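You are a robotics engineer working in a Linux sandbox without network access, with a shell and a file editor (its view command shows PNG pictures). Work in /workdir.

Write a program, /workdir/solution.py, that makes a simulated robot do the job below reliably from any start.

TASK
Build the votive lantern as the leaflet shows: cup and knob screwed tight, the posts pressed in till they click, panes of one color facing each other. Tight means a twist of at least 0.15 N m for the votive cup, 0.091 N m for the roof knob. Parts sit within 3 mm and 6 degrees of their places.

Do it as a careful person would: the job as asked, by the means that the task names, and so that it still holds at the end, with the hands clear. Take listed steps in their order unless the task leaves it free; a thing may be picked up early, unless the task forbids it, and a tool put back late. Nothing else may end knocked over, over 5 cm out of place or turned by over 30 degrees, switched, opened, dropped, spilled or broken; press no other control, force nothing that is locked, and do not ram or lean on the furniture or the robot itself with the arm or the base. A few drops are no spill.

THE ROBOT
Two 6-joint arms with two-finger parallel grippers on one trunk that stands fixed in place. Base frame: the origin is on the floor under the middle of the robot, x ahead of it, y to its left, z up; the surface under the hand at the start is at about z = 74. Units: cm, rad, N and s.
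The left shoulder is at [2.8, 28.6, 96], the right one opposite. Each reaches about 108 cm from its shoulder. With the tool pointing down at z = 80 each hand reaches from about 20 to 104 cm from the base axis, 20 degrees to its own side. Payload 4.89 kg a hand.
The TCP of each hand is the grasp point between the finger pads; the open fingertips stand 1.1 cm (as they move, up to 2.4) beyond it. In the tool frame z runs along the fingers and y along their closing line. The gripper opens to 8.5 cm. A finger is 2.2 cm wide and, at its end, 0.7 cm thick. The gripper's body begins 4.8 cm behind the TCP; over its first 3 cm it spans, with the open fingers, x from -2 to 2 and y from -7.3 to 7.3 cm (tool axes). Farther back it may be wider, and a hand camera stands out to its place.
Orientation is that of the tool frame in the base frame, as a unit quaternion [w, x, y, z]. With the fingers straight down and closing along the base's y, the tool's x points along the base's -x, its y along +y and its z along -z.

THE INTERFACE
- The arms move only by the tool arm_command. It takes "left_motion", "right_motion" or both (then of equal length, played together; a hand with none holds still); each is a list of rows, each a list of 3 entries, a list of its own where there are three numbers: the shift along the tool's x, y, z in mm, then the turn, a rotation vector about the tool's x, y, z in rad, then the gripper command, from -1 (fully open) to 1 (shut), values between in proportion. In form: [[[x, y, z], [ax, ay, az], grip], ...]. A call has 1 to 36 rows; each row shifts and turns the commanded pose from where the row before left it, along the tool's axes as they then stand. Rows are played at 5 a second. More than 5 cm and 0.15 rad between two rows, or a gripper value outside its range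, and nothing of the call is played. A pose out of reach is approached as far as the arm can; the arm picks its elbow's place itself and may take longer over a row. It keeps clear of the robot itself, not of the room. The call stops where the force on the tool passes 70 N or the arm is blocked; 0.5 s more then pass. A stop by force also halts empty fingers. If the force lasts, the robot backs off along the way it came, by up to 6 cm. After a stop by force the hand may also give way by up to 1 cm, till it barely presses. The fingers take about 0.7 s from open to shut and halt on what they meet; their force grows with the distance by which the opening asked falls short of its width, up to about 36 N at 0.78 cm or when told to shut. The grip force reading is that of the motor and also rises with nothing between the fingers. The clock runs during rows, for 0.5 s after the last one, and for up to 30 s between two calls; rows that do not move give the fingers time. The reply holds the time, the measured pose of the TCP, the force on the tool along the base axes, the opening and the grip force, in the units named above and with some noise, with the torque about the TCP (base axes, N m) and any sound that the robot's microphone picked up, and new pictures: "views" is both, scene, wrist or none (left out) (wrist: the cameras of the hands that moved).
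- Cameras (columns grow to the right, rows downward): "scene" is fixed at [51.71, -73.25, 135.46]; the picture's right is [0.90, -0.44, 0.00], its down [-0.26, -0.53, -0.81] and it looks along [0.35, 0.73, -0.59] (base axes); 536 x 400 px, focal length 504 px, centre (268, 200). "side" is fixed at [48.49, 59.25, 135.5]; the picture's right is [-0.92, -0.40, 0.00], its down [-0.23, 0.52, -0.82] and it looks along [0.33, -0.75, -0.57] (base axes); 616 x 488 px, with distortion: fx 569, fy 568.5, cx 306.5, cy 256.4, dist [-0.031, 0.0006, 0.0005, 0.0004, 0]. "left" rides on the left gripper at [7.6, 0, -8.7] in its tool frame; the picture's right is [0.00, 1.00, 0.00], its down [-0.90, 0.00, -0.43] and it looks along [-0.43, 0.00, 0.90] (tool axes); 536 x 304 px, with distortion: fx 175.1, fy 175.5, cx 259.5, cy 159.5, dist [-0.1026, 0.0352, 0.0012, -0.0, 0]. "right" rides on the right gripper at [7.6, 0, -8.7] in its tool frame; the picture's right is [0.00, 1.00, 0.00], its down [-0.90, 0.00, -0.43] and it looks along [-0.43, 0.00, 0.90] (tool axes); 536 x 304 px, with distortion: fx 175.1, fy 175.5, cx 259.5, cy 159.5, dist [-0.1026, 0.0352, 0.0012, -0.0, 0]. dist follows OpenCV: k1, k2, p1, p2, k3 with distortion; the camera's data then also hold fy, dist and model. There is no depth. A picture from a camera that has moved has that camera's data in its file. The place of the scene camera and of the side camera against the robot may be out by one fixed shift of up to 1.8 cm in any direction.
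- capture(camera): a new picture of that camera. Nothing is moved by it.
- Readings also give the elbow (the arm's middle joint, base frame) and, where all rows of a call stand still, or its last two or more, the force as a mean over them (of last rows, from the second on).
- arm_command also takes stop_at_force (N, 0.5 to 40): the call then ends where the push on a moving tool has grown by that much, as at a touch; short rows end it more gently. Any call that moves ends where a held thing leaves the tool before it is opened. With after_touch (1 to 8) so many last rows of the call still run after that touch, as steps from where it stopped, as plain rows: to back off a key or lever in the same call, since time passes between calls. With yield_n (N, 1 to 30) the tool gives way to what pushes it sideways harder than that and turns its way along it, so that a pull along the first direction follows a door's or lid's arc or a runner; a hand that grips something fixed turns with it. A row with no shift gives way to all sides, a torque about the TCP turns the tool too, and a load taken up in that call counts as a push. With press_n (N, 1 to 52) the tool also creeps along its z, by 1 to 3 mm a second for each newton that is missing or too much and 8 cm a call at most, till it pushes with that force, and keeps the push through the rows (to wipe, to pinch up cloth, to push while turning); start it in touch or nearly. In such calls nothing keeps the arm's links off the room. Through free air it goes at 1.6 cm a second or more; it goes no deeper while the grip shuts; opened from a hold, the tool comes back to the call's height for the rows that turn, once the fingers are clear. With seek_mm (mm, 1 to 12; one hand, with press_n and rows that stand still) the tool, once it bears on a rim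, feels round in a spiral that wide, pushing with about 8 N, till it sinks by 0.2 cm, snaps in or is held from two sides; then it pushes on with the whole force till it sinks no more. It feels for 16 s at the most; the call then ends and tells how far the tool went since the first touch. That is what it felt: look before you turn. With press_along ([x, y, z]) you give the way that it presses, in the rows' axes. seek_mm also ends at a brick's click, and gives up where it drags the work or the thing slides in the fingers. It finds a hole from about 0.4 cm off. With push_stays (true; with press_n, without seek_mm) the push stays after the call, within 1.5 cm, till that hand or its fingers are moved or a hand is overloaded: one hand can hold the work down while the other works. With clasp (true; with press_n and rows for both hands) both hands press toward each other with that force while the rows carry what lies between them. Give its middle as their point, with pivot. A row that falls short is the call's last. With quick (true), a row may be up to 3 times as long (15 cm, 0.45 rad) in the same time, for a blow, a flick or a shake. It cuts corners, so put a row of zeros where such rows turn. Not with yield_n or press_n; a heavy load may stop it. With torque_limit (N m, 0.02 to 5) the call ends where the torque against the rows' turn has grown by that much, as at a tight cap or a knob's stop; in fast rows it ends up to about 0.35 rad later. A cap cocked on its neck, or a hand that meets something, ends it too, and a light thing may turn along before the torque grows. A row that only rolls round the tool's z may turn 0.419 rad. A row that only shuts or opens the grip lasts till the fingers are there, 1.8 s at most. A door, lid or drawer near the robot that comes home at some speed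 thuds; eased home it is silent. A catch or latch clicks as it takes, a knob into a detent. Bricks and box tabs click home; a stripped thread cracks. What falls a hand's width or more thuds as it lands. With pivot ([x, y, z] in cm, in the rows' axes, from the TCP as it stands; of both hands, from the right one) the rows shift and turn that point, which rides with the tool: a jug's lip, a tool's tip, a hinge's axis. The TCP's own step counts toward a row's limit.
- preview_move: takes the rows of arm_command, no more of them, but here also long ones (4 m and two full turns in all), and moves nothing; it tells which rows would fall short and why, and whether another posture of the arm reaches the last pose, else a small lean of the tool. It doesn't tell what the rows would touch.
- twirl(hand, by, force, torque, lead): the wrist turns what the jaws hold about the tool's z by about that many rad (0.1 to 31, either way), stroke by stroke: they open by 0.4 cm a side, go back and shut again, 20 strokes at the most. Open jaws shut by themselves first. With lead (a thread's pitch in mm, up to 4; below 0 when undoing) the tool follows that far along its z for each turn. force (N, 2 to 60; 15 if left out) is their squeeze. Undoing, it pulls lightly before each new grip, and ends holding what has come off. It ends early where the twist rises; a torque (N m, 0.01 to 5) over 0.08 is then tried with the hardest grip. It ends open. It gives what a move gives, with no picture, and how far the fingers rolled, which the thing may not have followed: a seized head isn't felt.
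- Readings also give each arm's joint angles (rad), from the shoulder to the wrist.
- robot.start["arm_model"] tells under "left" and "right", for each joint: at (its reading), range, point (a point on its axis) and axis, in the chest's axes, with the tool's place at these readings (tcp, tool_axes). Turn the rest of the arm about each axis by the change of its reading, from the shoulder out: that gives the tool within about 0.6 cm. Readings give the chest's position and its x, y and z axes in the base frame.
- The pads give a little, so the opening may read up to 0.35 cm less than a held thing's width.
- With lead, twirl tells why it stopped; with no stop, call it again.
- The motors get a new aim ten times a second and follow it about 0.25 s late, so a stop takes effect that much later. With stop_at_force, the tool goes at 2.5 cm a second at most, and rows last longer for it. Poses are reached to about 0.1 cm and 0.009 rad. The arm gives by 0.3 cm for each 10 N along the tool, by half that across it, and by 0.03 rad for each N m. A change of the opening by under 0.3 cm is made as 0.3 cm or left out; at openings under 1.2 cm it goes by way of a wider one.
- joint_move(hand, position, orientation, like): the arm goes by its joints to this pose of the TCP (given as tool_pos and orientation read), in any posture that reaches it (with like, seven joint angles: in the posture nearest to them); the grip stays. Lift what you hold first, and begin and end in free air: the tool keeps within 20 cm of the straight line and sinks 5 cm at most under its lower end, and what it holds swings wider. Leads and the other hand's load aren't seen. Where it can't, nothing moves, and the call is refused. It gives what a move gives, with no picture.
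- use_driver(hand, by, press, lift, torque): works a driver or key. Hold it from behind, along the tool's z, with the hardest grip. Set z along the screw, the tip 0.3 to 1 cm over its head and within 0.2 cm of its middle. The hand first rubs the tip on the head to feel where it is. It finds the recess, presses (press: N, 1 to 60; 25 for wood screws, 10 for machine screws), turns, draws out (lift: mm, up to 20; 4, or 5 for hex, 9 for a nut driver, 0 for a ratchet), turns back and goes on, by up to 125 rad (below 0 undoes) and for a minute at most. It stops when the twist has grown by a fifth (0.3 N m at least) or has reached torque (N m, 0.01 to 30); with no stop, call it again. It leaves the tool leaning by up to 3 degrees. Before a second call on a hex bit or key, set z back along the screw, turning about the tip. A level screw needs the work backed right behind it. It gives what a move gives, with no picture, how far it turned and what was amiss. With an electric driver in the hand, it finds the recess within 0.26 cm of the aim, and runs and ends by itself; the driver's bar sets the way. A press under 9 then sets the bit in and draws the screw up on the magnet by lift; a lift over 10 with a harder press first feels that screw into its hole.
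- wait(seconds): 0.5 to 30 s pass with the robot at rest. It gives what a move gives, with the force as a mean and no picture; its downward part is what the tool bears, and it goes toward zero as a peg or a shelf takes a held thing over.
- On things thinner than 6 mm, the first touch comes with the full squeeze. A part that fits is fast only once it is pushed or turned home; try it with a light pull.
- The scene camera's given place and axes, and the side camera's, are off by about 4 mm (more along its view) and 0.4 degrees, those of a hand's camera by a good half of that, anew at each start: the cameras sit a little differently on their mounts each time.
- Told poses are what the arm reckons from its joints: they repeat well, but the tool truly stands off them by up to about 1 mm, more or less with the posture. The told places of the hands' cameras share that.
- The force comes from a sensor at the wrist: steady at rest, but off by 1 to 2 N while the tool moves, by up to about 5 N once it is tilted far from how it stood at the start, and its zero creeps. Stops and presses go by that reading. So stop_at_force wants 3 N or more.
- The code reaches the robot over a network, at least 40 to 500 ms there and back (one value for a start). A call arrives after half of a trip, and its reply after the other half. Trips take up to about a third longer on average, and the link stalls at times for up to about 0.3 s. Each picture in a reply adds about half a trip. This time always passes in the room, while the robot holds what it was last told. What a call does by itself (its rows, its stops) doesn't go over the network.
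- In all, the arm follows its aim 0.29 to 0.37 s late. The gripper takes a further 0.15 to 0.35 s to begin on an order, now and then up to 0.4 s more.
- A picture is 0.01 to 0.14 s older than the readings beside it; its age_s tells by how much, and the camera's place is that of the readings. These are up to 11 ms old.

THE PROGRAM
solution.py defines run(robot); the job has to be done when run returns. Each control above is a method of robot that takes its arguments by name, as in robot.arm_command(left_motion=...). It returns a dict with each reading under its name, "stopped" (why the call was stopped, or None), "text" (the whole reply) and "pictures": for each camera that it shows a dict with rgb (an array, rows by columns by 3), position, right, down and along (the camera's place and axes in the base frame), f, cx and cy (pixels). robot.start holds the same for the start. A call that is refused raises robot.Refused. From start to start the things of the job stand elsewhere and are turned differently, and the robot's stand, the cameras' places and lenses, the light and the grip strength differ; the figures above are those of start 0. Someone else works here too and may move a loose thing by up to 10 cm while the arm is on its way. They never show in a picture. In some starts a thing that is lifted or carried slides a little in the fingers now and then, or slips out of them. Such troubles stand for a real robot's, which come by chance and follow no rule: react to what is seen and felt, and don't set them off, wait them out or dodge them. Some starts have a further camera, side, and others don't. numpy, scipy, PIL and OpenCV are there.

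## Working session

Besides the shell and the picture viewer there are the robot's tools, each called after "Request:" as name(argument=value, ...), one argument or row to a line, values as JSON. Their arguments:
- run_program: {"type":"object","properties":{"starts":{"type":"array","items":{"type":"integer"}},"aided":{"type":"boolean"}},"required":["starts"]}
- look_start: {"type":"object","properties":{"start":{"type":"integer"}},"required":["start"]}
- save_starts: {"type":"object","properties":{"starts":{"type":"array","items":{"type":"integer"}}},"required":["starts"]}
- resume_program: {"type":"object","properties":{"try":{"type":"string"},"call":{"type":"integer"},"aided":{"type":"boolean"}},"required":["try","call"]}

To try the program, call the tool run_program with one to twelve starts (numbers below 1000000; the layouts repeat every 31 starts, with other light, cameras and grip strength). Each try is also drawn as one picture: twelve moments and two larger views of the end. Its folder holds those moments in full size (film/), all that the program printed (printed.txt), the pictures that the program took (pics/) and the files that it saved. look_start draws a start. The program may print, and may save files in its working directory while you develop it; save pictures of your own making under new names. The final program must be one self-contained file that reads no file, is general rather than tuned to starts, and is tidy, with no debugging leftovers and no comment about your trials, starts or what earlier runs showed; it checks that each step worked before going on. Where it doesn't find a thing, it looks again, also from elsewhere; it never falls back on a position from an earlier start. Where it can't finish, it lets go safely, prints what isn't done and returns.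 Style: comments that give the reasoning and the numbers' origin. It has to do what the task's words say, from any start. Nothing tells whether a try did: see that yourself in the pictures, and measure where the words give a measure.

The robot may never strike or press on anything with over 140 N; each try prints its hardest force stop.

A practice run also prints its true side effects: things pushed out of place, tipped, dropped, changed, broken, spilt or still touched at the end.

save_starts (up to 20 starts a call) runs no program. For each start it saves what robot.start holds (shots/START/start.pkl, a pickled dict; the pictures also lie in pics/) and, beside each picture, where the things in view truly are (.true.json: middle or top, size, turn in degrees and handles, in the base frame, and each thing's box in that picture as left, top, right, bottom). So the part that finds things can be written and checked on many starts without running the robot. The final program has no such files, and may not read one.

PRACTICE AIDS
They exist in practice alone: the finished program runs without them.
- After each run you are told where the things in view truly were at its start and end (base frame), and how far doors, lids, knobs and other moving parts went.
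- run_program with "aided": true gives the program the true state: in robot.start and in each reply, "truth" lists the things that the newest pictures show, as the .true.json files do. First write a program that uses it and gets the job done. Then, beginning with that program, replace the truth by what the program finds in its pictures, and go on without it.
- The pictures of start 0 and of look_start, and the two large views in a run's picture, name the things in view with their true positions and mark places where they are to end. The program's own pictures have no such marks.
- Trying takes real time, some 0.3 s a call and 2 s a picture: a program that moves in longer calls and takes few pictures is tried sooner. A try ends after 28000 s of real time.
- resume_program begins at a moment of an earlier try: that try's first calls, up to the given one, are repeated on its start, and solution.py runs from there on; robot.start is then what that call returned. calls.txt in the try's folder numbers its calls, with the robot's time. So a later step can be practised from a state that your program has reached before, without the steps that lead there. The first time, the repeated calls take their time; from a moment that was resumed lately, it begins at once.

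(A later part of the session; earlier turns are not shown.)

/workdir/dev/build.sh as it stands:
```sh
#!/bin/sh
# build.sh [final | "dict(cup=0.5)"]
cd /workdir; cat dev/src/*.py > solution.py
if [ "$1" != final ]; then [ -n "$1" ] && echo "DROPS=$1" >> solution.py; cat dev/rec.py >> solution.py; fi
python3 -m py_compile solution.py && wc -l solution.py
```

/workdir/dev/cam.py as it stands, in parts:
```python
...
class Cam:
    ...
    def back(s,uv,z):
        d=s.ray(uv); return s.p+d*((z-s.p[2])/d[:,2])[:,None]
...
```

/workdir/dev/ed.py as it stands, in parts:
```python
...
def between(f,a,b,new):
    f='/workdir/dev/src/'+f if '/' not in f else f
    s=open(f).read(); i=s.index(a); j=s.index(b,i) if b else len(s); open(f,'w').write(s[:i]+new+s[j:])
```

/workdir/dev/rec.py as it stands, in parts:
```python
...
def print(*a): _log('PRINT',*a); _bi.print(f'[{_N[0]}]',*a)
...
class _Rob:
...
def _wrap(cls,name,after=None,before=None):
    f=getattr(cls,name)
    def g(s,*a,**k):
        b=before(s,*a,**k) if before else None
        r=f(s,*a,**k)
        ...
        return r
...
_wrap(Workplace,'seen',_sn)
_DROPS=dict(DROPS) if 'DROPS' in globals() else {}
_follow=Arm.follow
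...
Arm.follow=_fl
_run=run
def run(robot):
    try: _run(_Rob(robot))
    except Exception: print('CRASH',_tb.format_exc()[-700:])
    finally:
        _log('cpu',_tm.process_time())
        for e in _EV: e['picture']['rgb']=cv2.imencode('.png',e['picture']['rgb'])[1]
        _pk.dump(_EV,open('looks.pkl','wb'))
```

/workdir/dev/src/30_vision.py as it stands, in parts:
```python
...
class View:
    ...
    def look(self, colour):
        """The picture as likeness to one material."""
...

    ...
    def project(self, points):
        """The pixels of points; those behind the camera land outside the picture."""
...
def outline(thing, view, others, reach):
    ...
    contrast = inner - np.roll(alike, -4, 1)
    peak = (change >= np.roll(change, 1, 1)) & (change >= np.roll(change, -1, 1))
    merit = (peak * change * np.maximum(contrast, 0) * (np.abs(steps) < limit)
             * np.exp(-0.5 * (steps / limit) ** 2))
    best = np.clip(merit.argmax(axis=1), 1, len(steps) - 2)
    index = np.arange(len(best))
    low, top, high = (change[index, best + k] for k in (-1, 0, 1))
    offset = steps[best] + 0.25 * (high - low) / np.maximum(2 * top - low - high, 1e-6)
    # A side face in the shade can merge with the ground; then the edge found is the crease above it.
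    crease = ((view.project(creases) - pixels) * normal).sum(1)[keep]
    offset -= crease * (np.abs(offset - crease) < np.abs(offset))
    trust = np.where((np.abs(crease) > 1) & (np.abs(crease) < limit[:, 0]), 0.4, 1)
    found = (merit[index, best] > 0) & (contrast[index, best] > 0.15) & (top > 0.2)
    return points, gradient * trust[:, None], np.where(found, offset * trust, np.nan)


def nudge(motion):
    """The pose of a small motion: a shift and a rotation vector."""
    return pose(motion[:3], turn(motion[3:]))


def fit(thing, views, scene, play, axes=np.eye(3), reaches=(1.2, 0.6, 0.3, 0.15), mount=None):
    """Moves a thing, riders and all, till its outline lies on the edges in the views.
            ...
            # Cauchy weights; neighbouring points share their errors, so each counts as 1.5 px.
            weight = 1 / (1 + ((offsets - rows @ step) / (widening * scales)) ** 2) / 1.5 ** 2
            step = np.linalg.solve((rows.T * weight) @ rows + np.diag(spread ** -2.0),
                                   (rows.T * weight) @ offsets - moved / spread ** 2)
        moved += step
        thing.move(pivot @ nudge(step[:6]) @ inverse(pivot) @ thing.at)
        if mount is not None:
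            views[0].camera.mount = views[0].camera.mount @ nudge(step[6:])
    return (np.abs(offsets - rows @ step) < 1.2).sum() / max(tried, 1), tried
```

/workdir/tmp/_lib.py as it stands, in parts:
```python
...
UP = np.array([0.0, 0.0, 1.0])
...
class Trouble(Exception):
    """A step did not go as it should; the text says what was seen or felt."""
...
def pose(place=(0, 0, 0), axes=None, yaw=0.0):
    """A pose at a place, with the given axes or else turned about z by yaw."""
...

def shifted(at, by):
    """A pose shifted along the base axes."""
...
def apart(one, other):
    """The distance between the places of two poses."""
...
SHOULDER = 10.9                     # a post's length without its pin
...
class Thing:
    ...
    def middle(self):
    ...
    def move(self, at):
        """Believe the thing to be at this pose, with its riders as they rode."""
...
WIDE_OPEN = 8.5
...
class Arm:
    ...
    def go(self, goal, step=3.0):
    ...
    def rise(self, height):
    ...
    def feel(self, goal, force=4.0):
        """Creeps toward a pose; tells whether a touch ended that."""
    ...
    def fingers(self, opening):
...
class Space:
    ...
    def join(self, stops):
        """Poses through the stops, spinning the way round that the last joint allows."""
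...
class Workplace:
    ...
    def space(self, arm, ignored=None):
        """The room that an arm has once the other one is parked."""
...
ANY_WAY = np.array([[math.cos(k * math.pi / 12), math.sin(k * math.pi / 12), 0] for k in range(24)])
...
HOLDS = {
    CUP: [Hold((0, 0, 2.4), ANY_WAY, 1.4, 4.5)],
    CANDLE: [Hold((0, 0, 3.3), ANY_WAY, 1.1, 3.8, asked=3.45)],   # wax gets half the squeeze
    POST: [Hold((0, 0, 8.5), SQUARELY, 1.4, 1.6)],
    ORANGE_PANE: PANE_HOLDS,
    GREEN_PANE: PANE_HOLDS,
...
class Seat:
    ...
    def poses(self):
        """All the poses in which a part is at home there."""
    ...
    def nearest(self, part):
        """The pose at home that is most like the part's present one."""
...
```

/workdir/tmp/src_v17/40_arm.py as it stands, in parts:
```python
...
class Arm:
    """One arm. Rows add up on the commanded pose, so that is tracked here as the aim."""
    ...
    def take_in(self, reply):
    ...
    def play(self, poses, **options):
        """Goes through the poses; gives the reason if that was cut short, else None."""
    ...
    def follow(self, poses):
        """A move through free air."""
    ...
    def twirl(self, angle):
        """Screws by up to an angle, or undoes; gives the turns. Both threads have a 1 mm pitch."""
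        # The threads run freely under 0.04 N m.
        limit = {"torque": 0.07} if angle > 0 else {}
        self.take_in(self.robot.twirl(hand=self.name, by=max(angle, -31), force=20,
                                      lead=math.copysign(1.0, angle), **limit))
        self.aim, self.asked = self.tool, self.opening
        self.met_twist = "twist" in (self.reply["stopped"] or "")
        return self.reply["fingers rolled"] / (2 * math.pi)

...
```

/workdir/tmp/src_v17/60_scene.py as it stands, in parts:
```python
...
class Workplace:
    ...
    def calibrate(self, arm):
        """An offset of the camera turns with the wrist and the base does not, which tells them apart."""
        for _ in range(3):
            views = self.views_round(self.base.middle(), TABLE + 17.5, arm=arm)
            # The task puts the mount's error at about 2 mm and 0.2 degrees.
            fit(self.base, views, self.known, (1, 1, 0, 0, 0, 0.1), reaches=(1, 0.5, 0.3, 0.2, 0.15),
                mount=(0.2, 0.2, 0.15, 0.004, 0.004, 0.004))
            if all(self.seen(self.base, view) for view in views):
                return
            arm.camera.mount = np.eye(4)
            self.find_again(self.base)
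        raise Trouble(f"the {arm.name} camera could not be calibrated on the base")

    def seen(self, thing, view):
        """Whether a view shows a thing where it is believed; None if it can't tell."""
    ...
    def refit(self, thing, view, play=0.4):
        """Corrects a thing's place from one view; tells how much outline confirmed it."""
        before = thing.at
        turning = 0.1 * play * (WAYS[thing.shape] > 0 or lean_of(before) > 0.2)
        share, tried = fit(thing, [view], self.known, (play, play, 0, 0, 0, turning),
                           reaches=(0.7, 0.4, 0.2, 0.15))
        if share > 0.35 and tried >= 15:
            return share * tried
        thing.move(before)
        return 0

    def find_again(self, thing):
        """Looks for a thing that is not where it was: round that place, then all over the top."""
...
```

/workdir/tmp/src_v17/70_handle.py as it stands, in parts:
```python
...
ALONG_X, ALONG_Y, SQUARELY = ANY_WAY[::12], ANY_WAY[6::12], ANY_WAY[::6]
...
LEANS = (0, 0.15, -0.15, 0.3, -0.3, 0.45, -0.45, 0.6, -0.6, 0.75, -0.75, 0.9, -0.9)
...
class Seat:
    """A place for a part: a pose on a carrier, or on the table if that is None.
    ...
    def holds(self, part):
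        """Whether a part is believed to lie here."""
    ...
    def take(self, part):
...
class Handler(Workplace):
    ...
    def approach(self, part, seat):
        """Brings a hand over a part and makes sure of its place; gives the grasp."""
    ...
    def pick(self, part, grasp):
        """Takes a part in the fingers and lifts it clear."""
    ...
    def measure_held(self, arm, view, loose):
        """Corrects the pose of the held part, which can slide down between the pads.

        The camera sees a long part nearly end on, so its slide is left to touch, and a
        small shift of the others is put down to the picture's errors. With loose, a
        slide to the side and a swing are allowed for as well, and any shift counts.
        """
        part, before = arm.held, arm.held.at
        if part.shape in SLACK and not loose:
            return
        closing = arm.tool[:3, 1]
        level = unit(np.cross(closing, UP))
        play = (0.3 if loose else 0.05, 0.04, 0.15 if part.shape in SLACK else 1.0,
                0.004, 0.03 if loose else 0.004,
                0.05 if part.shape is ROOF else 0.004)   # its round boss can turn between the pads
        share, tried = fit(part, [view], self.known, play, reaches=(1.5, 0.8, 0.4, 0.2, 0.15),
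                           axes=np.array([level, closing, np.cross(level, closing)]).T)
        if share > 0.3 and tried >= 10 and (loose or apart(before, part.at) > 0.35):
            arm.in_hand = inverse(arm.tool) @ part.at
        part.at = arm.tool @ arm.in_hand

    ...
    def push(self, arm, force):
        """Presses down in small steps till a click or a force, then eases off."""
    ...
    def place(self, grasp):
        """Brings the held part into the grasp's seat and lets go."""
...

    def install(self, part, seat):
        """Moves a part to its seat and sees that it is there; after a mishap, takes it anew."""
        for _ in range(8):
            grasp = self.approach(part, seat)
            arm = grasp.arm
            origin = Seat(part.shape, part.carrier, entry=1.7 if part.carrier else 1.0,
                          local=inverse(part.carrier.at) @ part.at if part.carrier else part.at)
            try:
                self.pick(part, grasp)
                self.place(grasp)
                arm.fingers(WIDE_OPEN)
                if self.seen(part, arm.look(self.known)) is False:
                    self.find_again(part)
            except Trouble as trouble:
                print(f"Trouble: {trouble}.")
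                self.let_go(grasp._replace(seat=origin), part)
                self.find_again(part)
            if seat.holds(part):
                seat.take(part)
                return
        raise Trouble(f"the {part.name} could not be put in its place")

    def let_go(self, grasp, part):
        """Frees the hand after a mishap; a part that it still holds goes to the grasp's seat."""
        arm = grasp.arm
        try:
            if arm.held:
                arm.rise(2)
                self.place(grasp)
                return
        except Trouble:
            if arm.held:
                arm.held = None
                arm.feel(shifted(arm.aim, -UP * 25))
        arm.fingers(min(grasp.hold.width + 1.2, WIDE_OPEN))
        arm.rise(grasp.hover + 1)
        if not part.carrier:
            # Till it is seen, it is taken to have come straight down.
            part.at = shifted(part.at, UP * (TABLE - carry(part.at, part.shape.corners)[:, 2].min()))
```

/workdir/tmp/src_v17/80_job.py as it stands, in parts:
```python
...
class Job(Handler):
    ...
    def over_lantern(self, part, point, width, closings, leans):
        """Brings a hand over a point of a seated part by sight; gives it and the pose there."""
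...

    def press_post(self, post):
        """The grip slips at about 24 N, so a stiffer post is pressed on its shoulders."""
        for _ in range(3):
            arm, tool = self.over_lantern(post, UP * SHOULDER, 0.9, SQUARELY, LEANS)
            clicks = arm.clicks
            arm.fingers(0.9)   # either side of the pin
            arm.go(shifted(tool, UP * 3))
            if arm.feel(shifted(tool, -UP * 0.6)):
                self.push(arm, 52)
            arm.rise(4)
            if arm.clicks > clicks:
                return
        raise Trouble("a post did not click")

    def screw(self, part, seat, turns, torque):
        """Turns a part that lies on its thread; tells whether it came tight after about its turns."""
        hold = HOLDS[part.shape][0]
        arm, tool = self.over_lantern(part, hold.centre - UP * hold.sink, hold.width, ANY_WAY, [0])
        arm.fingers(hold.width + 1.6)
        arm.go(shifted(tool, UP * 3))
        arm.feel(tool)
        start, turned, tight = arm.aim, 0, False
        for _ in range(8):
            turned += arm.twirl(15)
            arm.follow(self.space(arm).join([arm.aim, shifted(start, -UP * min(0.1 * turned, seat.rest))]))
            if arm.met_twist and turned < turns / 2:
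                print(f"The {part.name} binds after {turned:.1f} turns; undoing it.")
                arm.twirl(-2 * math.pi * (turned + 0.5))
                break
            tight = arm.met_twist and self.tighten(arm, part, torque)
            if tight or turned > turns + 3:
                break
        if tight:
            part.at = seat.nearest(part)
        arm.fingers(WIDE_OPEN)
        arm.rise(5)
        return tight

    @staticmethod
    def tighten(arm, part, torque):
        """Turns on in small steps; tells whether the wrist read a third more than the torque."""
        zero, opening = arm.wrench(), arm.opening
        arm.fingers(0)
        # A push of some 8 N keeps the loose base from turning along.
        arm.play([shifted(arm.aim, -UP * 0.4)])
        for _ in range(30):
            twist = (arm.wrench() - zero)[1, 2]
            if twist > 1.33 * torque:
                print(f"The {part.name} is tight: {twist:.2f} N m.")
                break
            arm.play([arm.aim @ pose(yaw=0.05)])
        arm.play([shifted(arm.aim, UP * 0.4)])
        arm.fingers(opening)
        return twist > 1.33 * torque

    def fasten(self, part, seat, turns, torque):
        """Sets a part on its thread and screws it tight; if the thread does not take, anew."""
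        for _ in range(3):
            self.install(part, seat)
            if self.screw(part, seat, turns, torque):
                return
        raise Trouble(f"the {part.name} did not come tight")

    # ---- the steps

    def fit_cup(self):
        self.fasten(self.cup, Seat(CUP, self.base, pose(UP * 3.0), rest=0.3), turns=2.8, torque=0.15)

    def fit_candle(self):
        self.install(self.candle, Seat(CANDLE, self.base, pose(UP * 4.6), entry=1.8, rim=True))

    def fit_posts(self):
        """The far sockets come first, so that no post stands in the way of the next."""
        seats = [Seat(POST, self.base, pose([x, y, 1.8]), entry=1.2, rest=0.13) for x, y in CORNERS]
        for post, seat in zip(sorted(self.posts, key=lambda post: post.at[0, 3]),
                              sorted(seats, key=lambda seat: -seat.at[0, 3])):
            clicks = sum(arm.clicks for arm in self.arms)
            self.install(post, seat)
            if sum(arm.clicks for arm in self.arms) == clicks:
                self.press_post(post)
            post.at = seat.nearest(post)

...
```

```bash
cd /workdir; for f in runs/01*/trace.txt; do grep -B3 -A1 "PRINT Looking" $f | grep -v "arm_c\|^--" | cut -c1-130 | sed "s|^|$(basename $(dirname $f)) |"; done | head -70
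```

```text
017_start1 [320   789]   refit knob q 0.98/42 moved [0. 0.] err [0.08 0.21 0.02] yaw 0.0 tilt 0.0/0
017_start1 [326   802] PRINT Trouble: the knob slipped out of the right hand.
017_start1 [328   805] PRINT Looking for the knob.
017_start1 [331   812]   TRUTH new place roof knob [76.6, -26.0, 75.0] -105.0 0
017_start10 [398   842] PRINT Trouble: the frame does not go into its place.
017_start10 [401   848]   held frame q 0.61/235 shift [ 0.02 -0.01 -0.07] rot [0.03 0.09 0.09] err [ 0.72 -0.02  0.01] yaw -0.1 tilt 0.3/0
017_start10 [406   857] PRINT Looking for the frame.
017_start10 [409   865]   TRUTH new place lantern top frame [96.8, 5.4, 74.6] -96.0 0
017_start10 [511  1023]   held frame q 0.84/251 shift [ 0.67 -0.02 -0.22] rot [ 0.12 -0.23 -0.02] err [-0.05  0.04  0.03] yaw 0.2 tilt 0.3/0
017_start10 [513  1025]   held frame q 0.85/251 shift [-0.   -0.02 -0.02] rot [0.05 0.07 0.02] err [ 0.03 -0.03 -0.05] yaw 0.3 tilt 0.2/0
017_start10 [518  1035] PRINT Looking for the frame.
017_start10 [525  1051]   tumbled [(0.86, array([96.77,  5.28, 74.98]), array([-0.08,  0.06, -0.99])), (0.52, array([ 77.87, -11.73,  84.98]),
017_start10 [621  1197]   held frame q 0.66/260 shift [-0.49 -0.    0.07] rot [-0.03  2.17  0.11] err [ 0.56 -0.08  0.07] yaw -0.8 tilt 1.9/1
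017_start10 [623  1200]   held frame q 0.66/262 shift [ 0.02 -0.01 -0.04] rot [-0.04  0.28  0.12] err [0.48 0.01 0.06] yaw -0.8 tilt 0.5/2
017_start10 [628  1208] PRINT Looking for the frame.
017_start10 [635  1225]   tumbled [(0.75, array([95.96,  5.37, 75.19]), array([ 0.06,  0.11, -0.99])), (0.48, array([ 81.97, -10.75,  86.14]),
017_start10 [729  1370]   held frame q 0.79/248 shift [ 0.62  0.01 -0.26] rot [ 0.16  0.14 -0.08] err [-0.06  0.03  0.  ] yaw -0.4 tilt 0.2/0
017_start10 [731  1373]   held frame q 0.77/248 shift [ 0.01 -0.01 -0.  ] rot [ 0.13 -0.04 -0.05] err [-0.01  0.01  0.01] yaw -0.4 tilt 0.3/0
017_start10 [736  1382] PRINT Looking for the frame.
017_start10 [743  1398]   tumbled [(0.51, array([ 81.17, -10.78,  85.24]), array([-0.39,  0.62, -0.68])), (0.84, array([96.02,  5.46, 75.22]),
017_start10 [839  1558]   held frame q 0.79/268 shift [ 0.57 -0.04 -0.23] rot [ 0.09  0.25 -0.07] err [0.01 0.05 0.  ] yaw 0.3 tilt 0.2/0
017_start10 [841  1560]   held frame q 0.74/262 shift [-0.03  0.    0.01] rot [ 0.03 -0.18 -0.06] err [-0.02 -0.01 -0.01] yaw 0.3 tilt 0.4/0
017_start10 [846  1569] PRINT Looking for the frame.
017_start10 [853  1586]   tumbled [(0.52, array([91.46,  6.32, 79.36]), array([-0.94,  0.22, -0.25])), (0.52, array([ 77.94, -11.75,  84.41]),
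017_start10 [951  1736]   held frame q 0.67/269 shift [ 0.55  0.   -0.27] rot [ 0.16  0.51 -0.08] err [-0.08  0.04  0.09] yaw 0.0 tilt 0.5/0
017_start10 [953  1738]   held frame q 0.76/267 shift [-0.01  0.    0.01] rot [ 0.05 -0.33  0.06] err [-0.02  0.08  0.05] yaw 0.0 tilt 0.3/1
017_start10 [958  1747] PRINT Looking for the frame.
017_start10 [965  1763]   tumbled [(0.82, array([97.33,  5.43, 74.91]), array([ 0.05, -0.04,  1.  ])), (0.5, array([ 81.69, -11.03,  84.98]), 
017_start10 [1061  1911]   held frame q 0.69/243 shift [-0.47 -0.03  0.23] rot [0.04 0.95 0.1 ] err [ 0.56 -0.05  0.12] yaw -0.2 tilt 1.1/1
017_start10 [1063  1913]   held frame q 0.68/244 shift [-0.01  0.02  0.02] rot [0.05 0.1  0.08] err [ 0.49 -0.07  0.09] yaw -0.3 tilt 0.1/3
017_start10 [1068  1922] PRINT Looking for the frame.
017_start10 [1075  1938]   tumbled [(0.87, array([96.54,  5.36, 75.02]), array([-0.04,  0.1 , -0.99])), (0.49, array([ 81.77, -10.9 ,  85.12])
017_start10 [1181  2099]   held frame q 0.59/268 shift [ 0.52 -0.01 -0.24] rot [-0.03 -1.68 -0.2 ] err [-0.15 -0.02  0.15] yaw 0.5 tilt 1.6/3
017_start10 [1183  2102]   held frame q 0.62/260 shift [-0.47  0.    0.23] rot [-0.01  1.76  0.15] err [ 0.41 -0.04  0.13] yaw 0.5 tilt 1.9/2
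017_start10 [1186  2108] PRINT Looking for the frame.
017_start10 [1193  2124]   tumbled [(0.83, array([96.98,  5.44, 74.96]), array([ 0.05, -0.03,  1.  ])), (0.48, array([ 81.74, -11.03,  85.25])
```

```bash
cd /workdir; python3 - <<'E'
import sys; sys.path.insert(0,'dev'); from ed import *
sub('30_vision.py','''    # A side face in the shade can merge with the ground; then the edge found is the crease above it.
    crease = ((view.project(creases) - pixels) * normal).sum(1)[keep]
    offset -= crease * (np.abs(offset - crease) < np.abs(offset))
    trust = np.where((np.abs(crease) > 1) & (np.abs(crease) < limit[:, 0]), 0.4, 1)
    found = (merit[index, best] > 0) & (contrast[index, best] > 0.15) & (top > 0.2)
''','''    found = (merit[index, best] > 0) & (contrast[index, best] > 0.15) & (top > 0.2)

    # A side face in the shade can merge with the ground, and then the edge found is the
    # crease above it. The nearer one is taken; where both are within reach, it counts less.
    crease = ((view.project(creases) - pixels) * normal).sum(1)[keep]
    offset -= crease * (np.abs(offset - crease) < np.abs(offset))
    trust = np.where((np.abs(crease) > 1) & (np.abs(crease) < limit[:, 0]), 0.4, 1)
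''')
sub('30_vision.py','''    return (np.abs(offsets - rows @ step) < 1.2).sum() / max(tried, 1), tried
''','''    return (np.abs(offsets - rows @ step) < 1.2).sum() / max(tried, 1), tried


def fit_closely(thing, view, scene, play, reach, axes=np.eye(3)):
    """As fit, in one view. A wide search can catch a wrong edge, so a narrow one competes."""
    before, results = thing.at, []
    for reaches in ((0.3, 0.2, 0.15), (reach, reach / 2, 0.3, 0.2, 0.15)):
        thing.move(before)
        results.append((*fit(thing, [view], scene, play, axes, reaches), thing.at))
    share, tried, at = max(results, key=lambda result: result[0])
    thing.move(at)
    return share, tried
''')
sub('60_scene.py','''        share, tried = fit(thing, [view], self.known, (play, play, 0, 0, 0, turning),
                           reaches=(0.7, 0.4, 0.2, 0.15))
''','''        share, tried = fit_closely(thing, view, self.known, (play, play, 0, 0, 0, turning), 0.8)
''')
sub('70_handle.py','''        share, tried = fit(part, [view], self.known, play, reaches=(1.5, 0.8, 0.4, 0.2, 0.15),
                           axes=np.array([level, closing, np.cross(level, closing)]).T)
''','''        share, tried = fit_closely(part, view, self.known, play, 1.5,
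                                   axes=np.array([level, closing, np.cross(level, closing)]).T)
''')
between('70_handle.py','''    def install(self, part, seat):''','''    def let_go(''','''    def persist(self, tries, failure, attempt, *arguments):
        """Repeats an attempt till it tells of success; after a mishap the hand draws back."""
        for _ in range(tries):
            try:
                if attempt(*arguments):
                    return
            except Trouble as trouble:
                print(f"Trouble: {trouble}.")
                self.busy.fingers(min(self.busy.opening + 1.2, WIDE_OPEN))
                self.busy.rise(min(5, 112 - self.busy.aim[2, 3]))
        raise Trouble(failure)

    def install(self, part, seat):
        self.persist(8, f"the {part.name} could not be put in its place", self.transfer, part, seat)

    def transfer(self, part, seat):
        """Moves a part toward its seat and sees where it ends; tells whether it is there."""
        grasp = self.approach(part, seat)
        arm = grasp.arm
        origin = Seat(part.shape, part.carrier, entry=1.7 if part.carrier else 1.0,
                      local=inverse(part.carrier.at) @ part.at if part.carrier else part.at)
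        try:
            self.pick(part, grasp)
            self.place(grasp)
            arm.fingers(WIDE_OPEN)
            lost = self.seen(part, arm.look(self.known)) is False
        except Trouble as trouble:
            print(f"Trouble: {trouble}.")
            self.let_go(grasp._replace(seat=origin), part)
            lost = True
        if lost:
            self.find_again(part)
        if seat.holds(part):
            seat.take(part)
        return seat.holds(part)

''')
between('80_job.py','''    def press_post(self, post):''','''    def screw(''','''    def press_post(self, post):
        """Presses a post on its shoulders; tells whether it clicked."""
        arm, tool = self.over_lantern(post, UP * SHOULDER, 0.9, SQUARELY, LEANS)
        clicks = arm.clicks
        arm.fingers(0.9)   # either side of the pin
        arm.go(shifted(tool, UP * 3))
        if arm.feel(shifted(tool, -UP * 0.6)):
            self.push(arm, 52)
        arm.fingers(2.0)   # the push can fold the tips in against the pin
        arm.rise(4)
        return arm.clicks > clicks

''')
sub('80_job.py','''        for _ in range(3):
            self.install(part, seat)
            if self.screw(part, seat, turns, torque):
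                return
        raise Trouble(f"the {part.name} did not come tight")
''','''        for _ in range(3):
            self.install(part, seat)
            if self.screw(part, seat, turns, torque):
                return
        raise Trouble(f"the {part.name} did not come tight")
''')
sub('80_job.py','''                self.press_post(post)
''','''                # The grip slips at about 24 N, which is too little for a stiff socket.
                self.persist(3, "a post did not click", self.press_post, post)
''')
E
grep -n "twirl\|twist" runs/017_start1/trace.txt | cut -c1-260 | head -20
```

```text
31:[ 68   203]     twirl l [78.18, -3.58, 80.39] F [-0.4, 0.8, -0.3] T [-0.11, -0.07, 0.0] op 6.8 ['fingers rolled: 14.992', 'strokes: 6']
32:[ 70   237]     twirl l [78.16, -3.62, 80.19] F [-0.1, 0.8, -0.3] T [-0.13, -0.02, 0.0] op 6.75 ['fingers rolled: 3.368', 'strokes: 4', 'stopped: the twist at the wrist rose to the torque asked for']
193:[374   956]     twirl r [78.16, -3.48, 94.89] F [0.0, -0.4, -0.4] T [0.05, -0.04, -0.01] op 3.89 ['fingers rolled: 14.992', 'strokes: 6']
194:[376  1015]     twirl r [78.23, -3.39, 94.69] F [-0.1, -0.2, 0.0] T [0.02, -0.03, -0.01] op 3.89 ['fingers rolled: 14.992', 'strokes: 6']
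195:[378  1058]     twirl r [78.24, -3.42, 94.61] F [-0.1, -0.2, 0.1] T [0.02, -0.03, -0.01] op 3.89 ['fingers rolled: 7.086', 'strokes: 5', 'stopped: the twist at the wrist rose to the torque asked for']
```

```bash
cd /workdir; for f in runs/01[1-7]*/trace.txt; do grep "twirl" $f | sed "s/.*fingers rolled: \([0-9.-]*\).*strokes: \([0-9]*\)'\(.*\)/\1 \3/" | awk '{s+=$1; if($0~/stopped/){printf "%.2f ", s/6.283; s=0}} END{printf "| "}'; done; echo; grep -h "tight" runs/01[5-7]*/printed.txt | awk '{printf "%s %s; ", $3,$6}'
```

```text
| | 2.97 | 2.98 | 2.92 5.92 | 2.92 5.95 | 2.92 5.97 | 2.92 | 2.92 5.92 | 2.91 5.94 | 2.92 5.90 | 2.83 | 2.92 | 2.86 5.89 | 
cup 0.20; knob 0.15; cup 0.20; knob 0.18; cup 0.23; knob 0.13; cup 0.21; cup 0.24; knob 0.15; cup 0.20; knob 0.15; cup 0.22; knob 0.15; cup 0.20; cup 0.20; cup 0.22; knob 0.15; 
```

```bash
cd /workdir; python3 - <<'E'
import sys; sys.path.insert(0,'dev'); from ed import *
between('80_job.py','''    def screw(''','''    @staticmethod
    def tighten''','''    def screw(self, part, seat, turns, torque):
        """Turns a part that lies on its thread; tells whether it came tight after about its turns.

        One that binds early is cocked, and one that runs on has missed the thread; either
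        is undone and set on anew.
        """
        hold = HOLDS[part.shape][0]
        arm, tool = self.over_lantern(part, hold.centre - UP * hold.sink, hold.width, ANY_WAY, [0])
        arm.fingers(hold.width + 1.6)
        arm.go(shifted(tool, UP * 3))
        arm.feel(tool)
        start, turned, tight = arm.aim, 0, False

        def unwind():
            """Turns the open hand back, at the height that the thread has brought the part to."""
            sunk = np.clip(0.1 * turned, 0, seat.rest)
            arm.follow(self.space(arm).join([arm.aim, shifted(start, -UP * sunk)]))

        for _ in range(8):
            turned += arm.twirl(15)
            unwind()
            if arm.met_twist and turned < turns / 2:
                break
            tight = arm.met_twist and self.tighten(arm, part, torque)
            if tight or turned > turns + 3:
                break
        if tight:
            part.at = seat.nearest(part)
        else:
            print(f"The {part.name} is not tight after {turned:.1f} turns; undoing it.")
            for _ in range(math.ceil(turns / 2)):
                turned -= arm.twirl(-15)
                if arm.opening < hold.width + 0.3:   # twirl ends holding what has come off
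                    break
                unwind()
        arm.fingers(WIDE_OPEN)
        arm.rise(5)
        if not tight:
            self.install(part, seat)
        return tight

''')
between('80_job.py','''    def fasten(''','''    # ---- the steps''','''    def fasten(self, part, seat, turns, torque):
        self.install(part, seat)
        self.persist(4, f"the {part.name} did not come tight", self.screw, part, seat, turns, torque)

''')
sub('40_arm.py','''        self.take_in(self.robot.twirl(hand=self.name, by=max(angle, -31), force=20,
                                      lead=math.copysign(1.0, angle), **limit))''','''        self.take_in(self.robot.twirl(hand=self.name, by=angle, force=20,
                                      lead=math.copysign(1.0, angle), **limit))''')
sub('40_arm.py','''        return self.reply["fingers rolled"] / (2 * math.pi)''','''        return abs(self.reply["fingers rolled"]) / (2 * math.pi)''')
sub('40_arm.py','''"""Screws by up to an angle, or undoes; gives the turns.''','''"""Screws by up to an angle, or undoes; gives how many turns.''')
between('/workdir/dev/rec.py','''_DROPS=dict(''','''_run=run''','''_DROPS={}; _MOVES={}; _BIND=[]; _RNG=[None]
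def _plan(robot):
    if 'DROPS' not in globals(): return
    import zlib
    g=_RNG[0]=np.random.default_rng(zlib.crc32(str(robot.start['left_tool_pos']+robot.start['right_tool_pos']).encode())+DROPS.get('seed',0))
    for k,p in DROPS.items():
        if k=='seed' or g.random()>p: continue
        if k.startswith('move '): _MOVES[k[5:]]=int(g.integers(*{'base':(0,14),'post holder':(0,4),'pane rack':(0,4)}.get(k[5:],(0,1))))
        elif k.startswith('bind '): _BIND.append(k[5:])
        else: _DROPS[k]=(g.random(),int(g.integers(0,{'post':4,'orange pane':2,'green pane':2}.get(k,1))))
    print('PLAN',{k:(round(v[0],2),v[1]) for k,v in _DROPS.items()},_MOVES,_BIND)
_follow=Arm.follow; _PICKS=collections.Counter()
def _fl(s,poses):
    if s.held and s.held.name in _DROPS and _PICKS[s.held.name]>_DROPS[s.held.name][1] and apart(poses[-1],s.aim)>9:
        f=_DROPS.pop(s.held.name)[0]; part=s.held; k=max(1,int(len(poses)*f)); _follow(s,poses[:k]) if k>1 else None
        s.held=None; a=s.asked; s.asked=min(s.opening+0.9,8.5); s.play(poses[k:k+2] or [s.aim]); s.play([s.aim]*2); s.fingers(a)
        print('INJECTED DROP',part.name,part.middle()); s.held=part; s.play([s.aim])
    _follow(s,poses)
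Arm.follow=_fl
def _fake(t):
    if t is not None and t.name in _MOVES:
        _MOVES[t.name]-=1
        if _MOVES[t.name]<0:
            del _MOVES[t.name]; g=_RNG[0]; a=g.uniform(0,6.28); d=g.uniform(3,9)*np.array([math.cos(a),math.sin(a),0])
            t.move(shifted(t.at@pose(yaw=g.uniform(-.3,.3)),d)); print('INJECTED MOVE',t.name,d)
_wrap(Handler,'pick',None,lambda s,part,g:_PICKS.update([part.name]))
_wrap(Handler,'approach',None,lambda s,part,seat:_fake(part.carrier or part))
_wrap(Handler,'place',None,lambda s,g:_fake(g.seat.carrier))
_tw=Arm.twirl
def _tw2(s,angle):
    n='cup' if s.opening>5 else 'knob'
    if n in _BIND and angle>0:
        _BIND.remove(n); r=_tw(s,7.0); s.met_twist=True; print('INJECTED BIND',n); return r
    return _tw(s,angle)
Arm.twirl=_tw2
''')
sub('/workdir/dev/rec.py','''    try: _run(_Rob(robot))''','''    try: _plan(robot); _run(_Rob(robot))''')
E
sh dev/build.sh
```

```text
1810 solution.py
```

Request:
run_program(
  starts=[2,10,13,14,15,17],
  aided=true,
)

```text
start 2: the program ran to its end; ended at 1173 s after 423 calls; force stops 0; side effects: none; picture: runs/018_start2/film.png
truly, at the start (base frame, cm): lantern base middle [64.3, 13.2, 76.0], turned 88.0 degrees; votive candle middle [69.0, -16.3, 76.1], turned 16.0 degrees; orange glass pane middle [84.1, -23.7, 79.3], turned -94.0 degrees; green glass pane middle [88.5, -24.1, 79.3], turned -94.0 degrees; orange glass pane middle [92.9, -24.4, 79.3], turned -94.0 degrees; green glass pane middle [97.3, -24.7, 79.3], turned -94.0 degrees; lantern top frame middle [80.6, 2.8, 74.6], turned -116.0 degrees; lantern roof middle [96.1, -7.7, 76.8], turned -90.0 degrees; votive cup middle [91.1, 26.6, 75.7], turned -35.0 degrees; lantern post middle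 [75.7, 16.3, 80.5], turned -4.0 degrees; lantern post middle [80.6, 16.0, 80.5], turned -4.0 degrees; lantern post middle [85.6, 15.7, 80.5], turned -4.0 degrees; lantern post middle [90.6, 15.3, 80.5], turned -4.0 degrees; roof knob middle [81.0, -13.8, 75.0], turned -60.0 degrees
truly, at the end (base frame, cm): lantern base middle [64.3, 13.2, 76.0], turned 88.0 degrees; votive candle middle [64.3, 13.2, 80.8], turned 15.0 degrees; orange glass pane middle [64.4, 17.5, 81.7], turned 178.0 degrees; green glass pane middle [60.0, 13.4, 81.7], turned -92.0 degrees; orange glass pane middle [64.1, 8.9, 81.7], turned 178.0 degrees; green glass pane middle [68.6, 13.1, 81.7], turned -92.0 degrees; lantern top frame middle [64.3, 13.2, 87.3], turned -92.0 degrees; lantern roof middle [64.4, 13.1, 90.1], turned -92.0 degrees; votive cup middle [64.3, 13.2, 78.7], turned -26.0 degrees; lantern post middle [68.7, 17.4, 81.8], turned -2.0 degrees; lantern post middle [68.4, 8.8, 81.8], turned -2.0 degrees; lantern post middle [60.1, 17.7, 81.8], turned -2.0 degrees; lantern post middle [59.8, 9.1, 81.8], turned -2.0 degrees; roof knob middle [64.4, 13.1, 93.0], turned -62.0 degrees
[66] The cup is tight: 0.21 N m.
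[260] Trouble: the green pane slipped out of the right hand.
[262] Looking for the green pane.
[362] Trouble: the knob slipped out of the right hand.
[364] Looking for the knob.
[418] The knob is tight: 0.15 N m.
[422] The lantern is built.

start 10: the program ran to its end; ended at 874 s after 430 calls; force stops 0; side effects: none; picture: runs/018_start10/film.png
truly, at the start (base frame, cm): lantern base middle [81.6, -3.4, 76.0], turned -91.0 degrees; votive candle middle [80.0, 12.2, 76.1], turned 145.0 degrees; orange glass pane middle [69.7, -22.6, 79.3], turned -89.0 degrees; green glass pane middle [74.1, -22.5, 79.3], turned -89.0 degrees; orange glass pane middle [78.5, -22.4, 79.3], turned -89.0 degrees; green glass pane middle [82.9, -22.3, 79.3], turned -89.0 degrees; lantern top frame middle [97.4, 5.3, 74.6], turned -95.0 degrees; lantern roof middle [96.2, -9.5, 76.8], turned -100.0 degrees; votive cup middle [69.1, -10.5, 75.7], turned 169.0 degrees; lantern post middle [79.7, 19.9, 80.5], turned 2.0 degrees; lantern post middle [84.7, 20.1, 80.5], turned 2.0 degrees; lantern post middle [89.7, 20.3, 80.5], turned 2.0 degrees; lantern post middle [94.7, 20.5, 80.5], turned 2.0 degrees; roof knob middle [69.8, 10.0, 75.0], turned 105.0 degrees; glass pane holder middle [76.3, -22.5, 75.1], turned -89.0 degrees; lantern post holder middle [87.2, 20.2, 75.2], turned 2.0 degrees
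truly, at the end (base frame, cm): lantern base middle [81.7, -3.3, 76.0], turned -91.0 degrees; votive candle middle [81.7, -3.3, 80.8], turned 144.0 degrees; orange glass pane middle [69.7, -22.6, 79.3], turned -89.0 degrees; green glass pane middle [74.1, -22.5, 79.3], turned -89.0 degrees; orange glass pane middle [78.5, -22.4, 79.3], turned -89.0 degrees; green glass pane middle [82.9, -22.3, 79.3], turned -89.0 degrees; lantern top frame middle [97.4, 5.3, 74.6], turned -95.0 degrees; lantern roof middle [96.2, -9.5, 76.8], turned -100.0 degrees; votive cup middle [81.7, -3.3, 78.7], turned 136.0 degrees; lantern post middle [86.0, 0.9, 81.8], turned -1.0 degrees; lantern post middle [85.9, -7.7, 81.8], turned -1.0 degrees; lantern post middle [77.5, 1.0, 81.8], turned -1.0 degrees; lantern post middle [94.7, 20.5, 80.5], turned 2.0 degrees; roof knob middle [69.8, 10.0, 75.0], turned 105.0 degrees
[33] Looking for the cup.
[65] The cup stopped 0.8 cm over its seat; trying again.
[100] The cup stopped 1.2 cm over its seat; trying again.
[125] The cup stopped 1.2 cm over its seat; trying again.
[134] The cup stopped 1.3 cm over its seat; trying again.
[143] The cup stopped 1.2 cm over its seat; trying again.
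[176] The cup stopped 1.1 cm over its seat; trying again.
[177] Trouble: the cup does not go into its place.
[210] The cup stopped 0.6 cm over its seat; trying again.
[222] Looking for the cup.
[243] Trouble: the cup slipped out of the right hand.
[245] Looking for the cup.
[301] The cup is tight: 0.20 N m.
[407] Trouble: the post slipped out of the left hand.
[409] Looking for the post.
[422] Trouble: no hand can take the post as it lies.
[423] Trouble: no hand can take the post as it lies.
[424] Trouble: no hand can take the post as it lies.
[425] Trouble: no hand can take the post as it lies.
[426] Trouble: no hand can take the post as it lies.
[427] Trouble: no hand can take the post as it lies.
[428] Trouble: no hand can take the post as it lies.
[429] Stopped: the post could not be put in its place. Not done: the posts, the orange panes, the green panes, the frame, the roof, the knob.

start 13: the program ran to its end; ended at 1061 s after 365 calls; force stops 0; side effects: none; picture: runs/018_start13/film.png
truly, at the start (base frame, cm): lantern base middle [78.8, 3.5, 76.0], turned -102.0 degrees; votive candle middle [73.5, -18.0, 76.1], turned 111.0 degrees; orange glass pane middle [85.9, -20.5, 79.3], turned -106.0 degrees; green glass pane middle [90.1, -21.7, 79.3], turned -106.0 degrees; orange glass pane middle [94.3, -22.9, 79.3], turned -106.0 degrees; green glass pane middle [98.6, -24.1, 79.3], turned -106.0 degrees; lantern top frame middle [98.8, 12.1, 74.6], turned -99.0 degrees; lantern roof middle [95.1, -5.2, 76.8], turned -112.0 degrees; votive cup middle [96.0, 31.2, 75.7], turned -175.0 degrees; lantern post middle [71.2, 24.3, 80.5], turned 10.0 degrees; lantern post middle [76.1, 25.2, 80.5], turned 10.0 degrees; lantern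 post middle [81.0, 26.1, 80.5], turned 10.0 degrees; lantern post middle [85.9, 27.0, 80.5], turned 10.0 degrees; roof knob middle [74.8, 17.5, 75.0], turned 100.0 degrees; lantern post holder middle [78.5, 25.6, 75.2], turned 10.0 degrees; glass pane holder middle [92.2, -22.3, 75.1], turned -106.0 degrees
truly, at the end (base frame, cm): lantern base middle [78.7, 3.6, 76.0], turned -103.0 degrees; votive candle middle [78.7, 3.5, 80.8], turned 114.0 degrees; orange glass pane middle [74.5, 4.5, 81.7], turned -103.0 degrees; green glass pane middle [77.8, -0.6, 81.7], turned 167.0 degrees; orange glass pane middle [82.9, 2.6, 81.7], turned -103.0 degrees; green glass pane middle [79.7, 7.7, 81.7], turned 167.0 degrees; lantern top frame middle [78.7, 3.6, 87.3], turned -102.0 degrees; lantern roof middle [78.7, 3.6, 90.1], turned -102.0 degrees; votive cup middle [78.7, 3.6, 78.7], turned -163.0 degrees; lantern post middle [83.9, 6.8, 81.8], turned -12.0 degrees; lantern post middle [82.0, -1.6, 81.8], turned -15.0 degrees; lantern post middle [75.5, 8.7, 81.8], turned -12.0 degrees; lantern post middle [73.6, 0.3, 81.8], turned -13.0 degrees; roof knob middle [78.7, 3.6, 93.0], turned 110.0 degrees
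[50] The cup stopped 0.7 cm over its seat; trying again.
[81] The cup is tight: 0.22 N m.
[360] The knob is tight: 0.16 N m.
[364] The lantern is built.

start 14: the program ran to its end; ended at 1020 s after 372 calls; force stops 0; side effects: none; picture: runs/018_start14/film.png
truly, at the start (base frame, cm): lantern base middle [76.4, -7.0, 76.0], turned -68.0 degrees; votive candle middle [97.1, -29.4, 76.1], turned -75.0 degrees; orange glass pane middle [74.2, -27.9, 79.3], turned -109.0 degrees; green glass pane middle [78.4, -29.3, 79.3], turned -109.0 degrees; orange glass pane middle [82.5, -30.7, 79.3], turned -109.0 degrees; green glass pane middle [86.7, -32.1, 79.3], turned -109.0 degrees; lantern top frame middle [92.2, 5.2, 74.6], turned -169.0 degrees; lantern roof middle [93.8, -12.0, 76.8], turned -89.0 degrees; votive cup middle [60.1, -4.5, 75.7], turned 116.0 degrees; lantern post middle [73.8, 20.8, 80.5], turned 9.0 degrees; lantern post middle [78.7, 21.6, 80.5], turned 9.0 degrees; lantern post middle [83.7, 22.4, 80.5], turned 9.0 degrees; lantern post middle [88.6, 23.1, 80.5], turned 9.0 degrees; roof knob middle [70.8, 7.7, 75.0], turned -2.0 degrees; lantern post holder middle [81.2, 22.0, 75.2], turned 9.0 degrees; glass pane holder middle [80.5, -30.0, 75.1], turned -109.0 degrees
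truly, at the end (base frame, cm): lantern base middle [76.4, -7.0, 76.0], turned -68.0 degrees; votive candle middle [76.4, -7.0, 80.8], turned -68.0 degrees; orange glass pane middle [74.8, -3.0, 81.7], turned -158.0 degrees; green glass pane middle [72.5, -8.6, 81.7], turned -68.0 degrees; orange glass pane middle [78.0, -10.9, 81.7], turned -158.0 degrees; green glass pane middle [80.5, -5.4, 81.7], turned -68.0 degrees; lantern top frame middle [76.4, -6.9, 87.3], turned -158.0 degrees; lantern roof middle [76.4, -6.9, 90.1], turned -67.0 degrees; votive cup middle [76.4, -7.0, 78.7], turned 126.0 degrees; lantern post middle [82.0, -9.4, 81.8], turned -68.0 degrees; lantern post middle [78.8, -1.4, 81.8], turned 22.0 degrees; lantern post middle [74.0, -12.6, 81.8], turned 22.0 degrees; lantern post middle [70.8, -4.6, 81.8], turned 22.0 degrees; roof knob middle [76.4, -6.9, 93.0], turned 13.0 degrees
[33] Looking for the cup.
[80] The cup is tight: 0.21 N m.
[170] The post stopped 1.1 cm over its seat; trying again.
[367] The knob is tight: 0.14 N m.
[371] The lantern is built.

start 15: the program ran to its end; ended at 1007 s after 356 calls; force stops 0; side effects: none; picture: runs/018_start15/film.png
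truly, at the start (base frame, cm): lantern base middle [75.4, -5.0, 76.0], turned 108.0 degrees; votive candle middle [57.1, -9.3, 76.1], turned -78.0 degrees; orange glass pane middle [68.3, -27.7, 79.3], turned -94.0 degrees; green glass pane middle [72.7, -28.0, 79.3], turned -94.0 degrees; orange glass pane middle [77.1, -28.3, 79.3], turned -94.0 degrees; green glass pane middle [81.5, -28.6, 79.3], turned -94.0 degrees; lantern top frame middle [91.5, 2.6, 74.6], turned -7.0 degrees; lantern roof middle [93.3, -13.7, 76.8], turned -80.0 degrees; votive cup middle [73.7, 9.3, 75.7], turned -59.0 degrees; lantern post middle [76.5, 18.4, 80.5], turned 0.0 degrees; lantern post middle [81.5, 18.4, 80.5], turned 0.0 degrees; lantern post middle [86.5, 18.4, 80.5], turned 0.0 degrees; lantern post middle [91.5, 18.4, 80.5], turned 0.0 degrees; roof knob middle [59.2, 4.6, 75.0], turned -179.0 degrees; lantern post holder middle [84.0, 18.4, 75.2], turned 0.0 degrees
truly, at the end (base frame, cm): lantern base middle [79.0, -11.7, 76.0], turned 108.0 degrees; votive candle middle [79.0, -11.8, 80.8], turned -76.0 degrees; orange glass pane middle [77.8, -7.6, 81.7], turned -162.0 degrees; green glass pane middle [74.9, -13.0, 81.7], turned -72.0 degrees; orange glass pane middle [80.3, -15.8, 81.7], turned -162.0 degrees; green glass pane middle [83.1, -10.4, 81.7], turned -72.0 degrees; lantern top frame middle [79.0, -11.8, 87.3], turned 18.0 degrees; lantern roof middle [79.0, -11.8, 90.1], turned -72.0 degrees; votive cup middle [79.0, -11.7, 78.7], turned 43.0 degrees; lantern post middle [84.4, -14.5, 81.8], turned 18.0 degrees; lantern post middle [81.8, -6.3, 81.8], turned 18.0 degrees; lantern post middle [76.3, -17.1, 81.8], turned -72.0 degrees; lantern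 post middle [73.6, -8.9, 81.8], turned 18.0 degrees; roof knob middle [79.0, -11.8, 93.0], turned -168.0 degrees
[40] Looking for the base.
[79] The cup is tight: 0.22 N m.
[351] The knob is tight: 0.14 N m.
[355] The lantern is built.

start 17: the program ran to its end; ended at 926 s after 330 calls; force stops 0; side effects: none; picture: runs/018_start17/film.png
truly, at the start (base frame, cm): lantern base middle [77.2, 4.5, 76.0], turned -89.0 degrees; votive candle middle [61.5, 3.7, 76.1], turned 84.0 degrees; orange glass pane middle [62.5, -14.3, 79.3], turned -127.0 degrees; green glass pane middle [66.0, -16.9, 79.3], turned -127.0 degrees; orange glass pane middle [69.6, -19.6, 79.3], turned -127.0 degrees; green glass pane middle [73.1, -22.2, 79.3], turned -127.0 degrees; lantern top frame middle [93.8, 6.5, 74.6], turned -68.0 degrees; lantern roof middle [93.6, -13.5, 76.8], turned -115.0 degrees; votive cup middle [79.6, 34.0, 75.7], turned -87.0 degrees; lantern post middle [74.6, 20.5, 80.5], turned 4.0 degrees; lantern post middle [79.6, 20.8, 80.5], turned 4.0 degrees; lantern post middle [84.6, 21.2, 80.5], turned 4.0 degrees; lantern post middle [89.5, 21.5, 80.5], turned 4.0 degrees; roof knob middle [82.3, -7.8, 75.0], turned 73.0 degrees; glass pane holder middle [67.8, -18.3, 75.1], turned -127.0 degrees; lantern post holder middle [82.1, 21.0, 75.2], turned 4.0 degrees
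truly, at the end (base frame, cm): lantern base middle [77.3, 4.5, 76.0], turned -88.0 degrees; votive candle middle [77.3, 4.5, 80.8], turned 86.0 degrees; orange glass pane middle [77.2, 8.8, 81.7], turned -178.0 degrees; green glass pane middle [73.0, 4.3, 81.7], turned -88.0 degrees; orange glass pane middle [77.5, 0.2, 81.7], turned -178.0 degrees; green glass pane middle [81.6, 4.7, 81.7], turned -88.0 degrees; lantern top frame middle [77.4, 4.4, 87.3], turned 2.0 degrees; lantern roof middle [77.4, 4.4, 90.1], turned -88.0 degrees; votive cup middle [77.3, 4.5, 78.7], turned -74.0 degrees; lantern post middle [81.7, 0.3, 81.8], turned 2.0 degrees; lantern post middle [81.5, 8.9, 81.8], turned 2.0 degrees; lantern post middle [73.1, 0.1, 81.8], turned 2.0 degrees; lantern post middle [72.9, 8.7, 81.8], turned 2.0 degrees; roof knob middle [77.4, 4.4, 93.0], turned 84.0 degrees
[68] The cup is tight: 0.23 N m.
[325] The knob is tight: 0.15 N m.
[329] The lantern is built.
```

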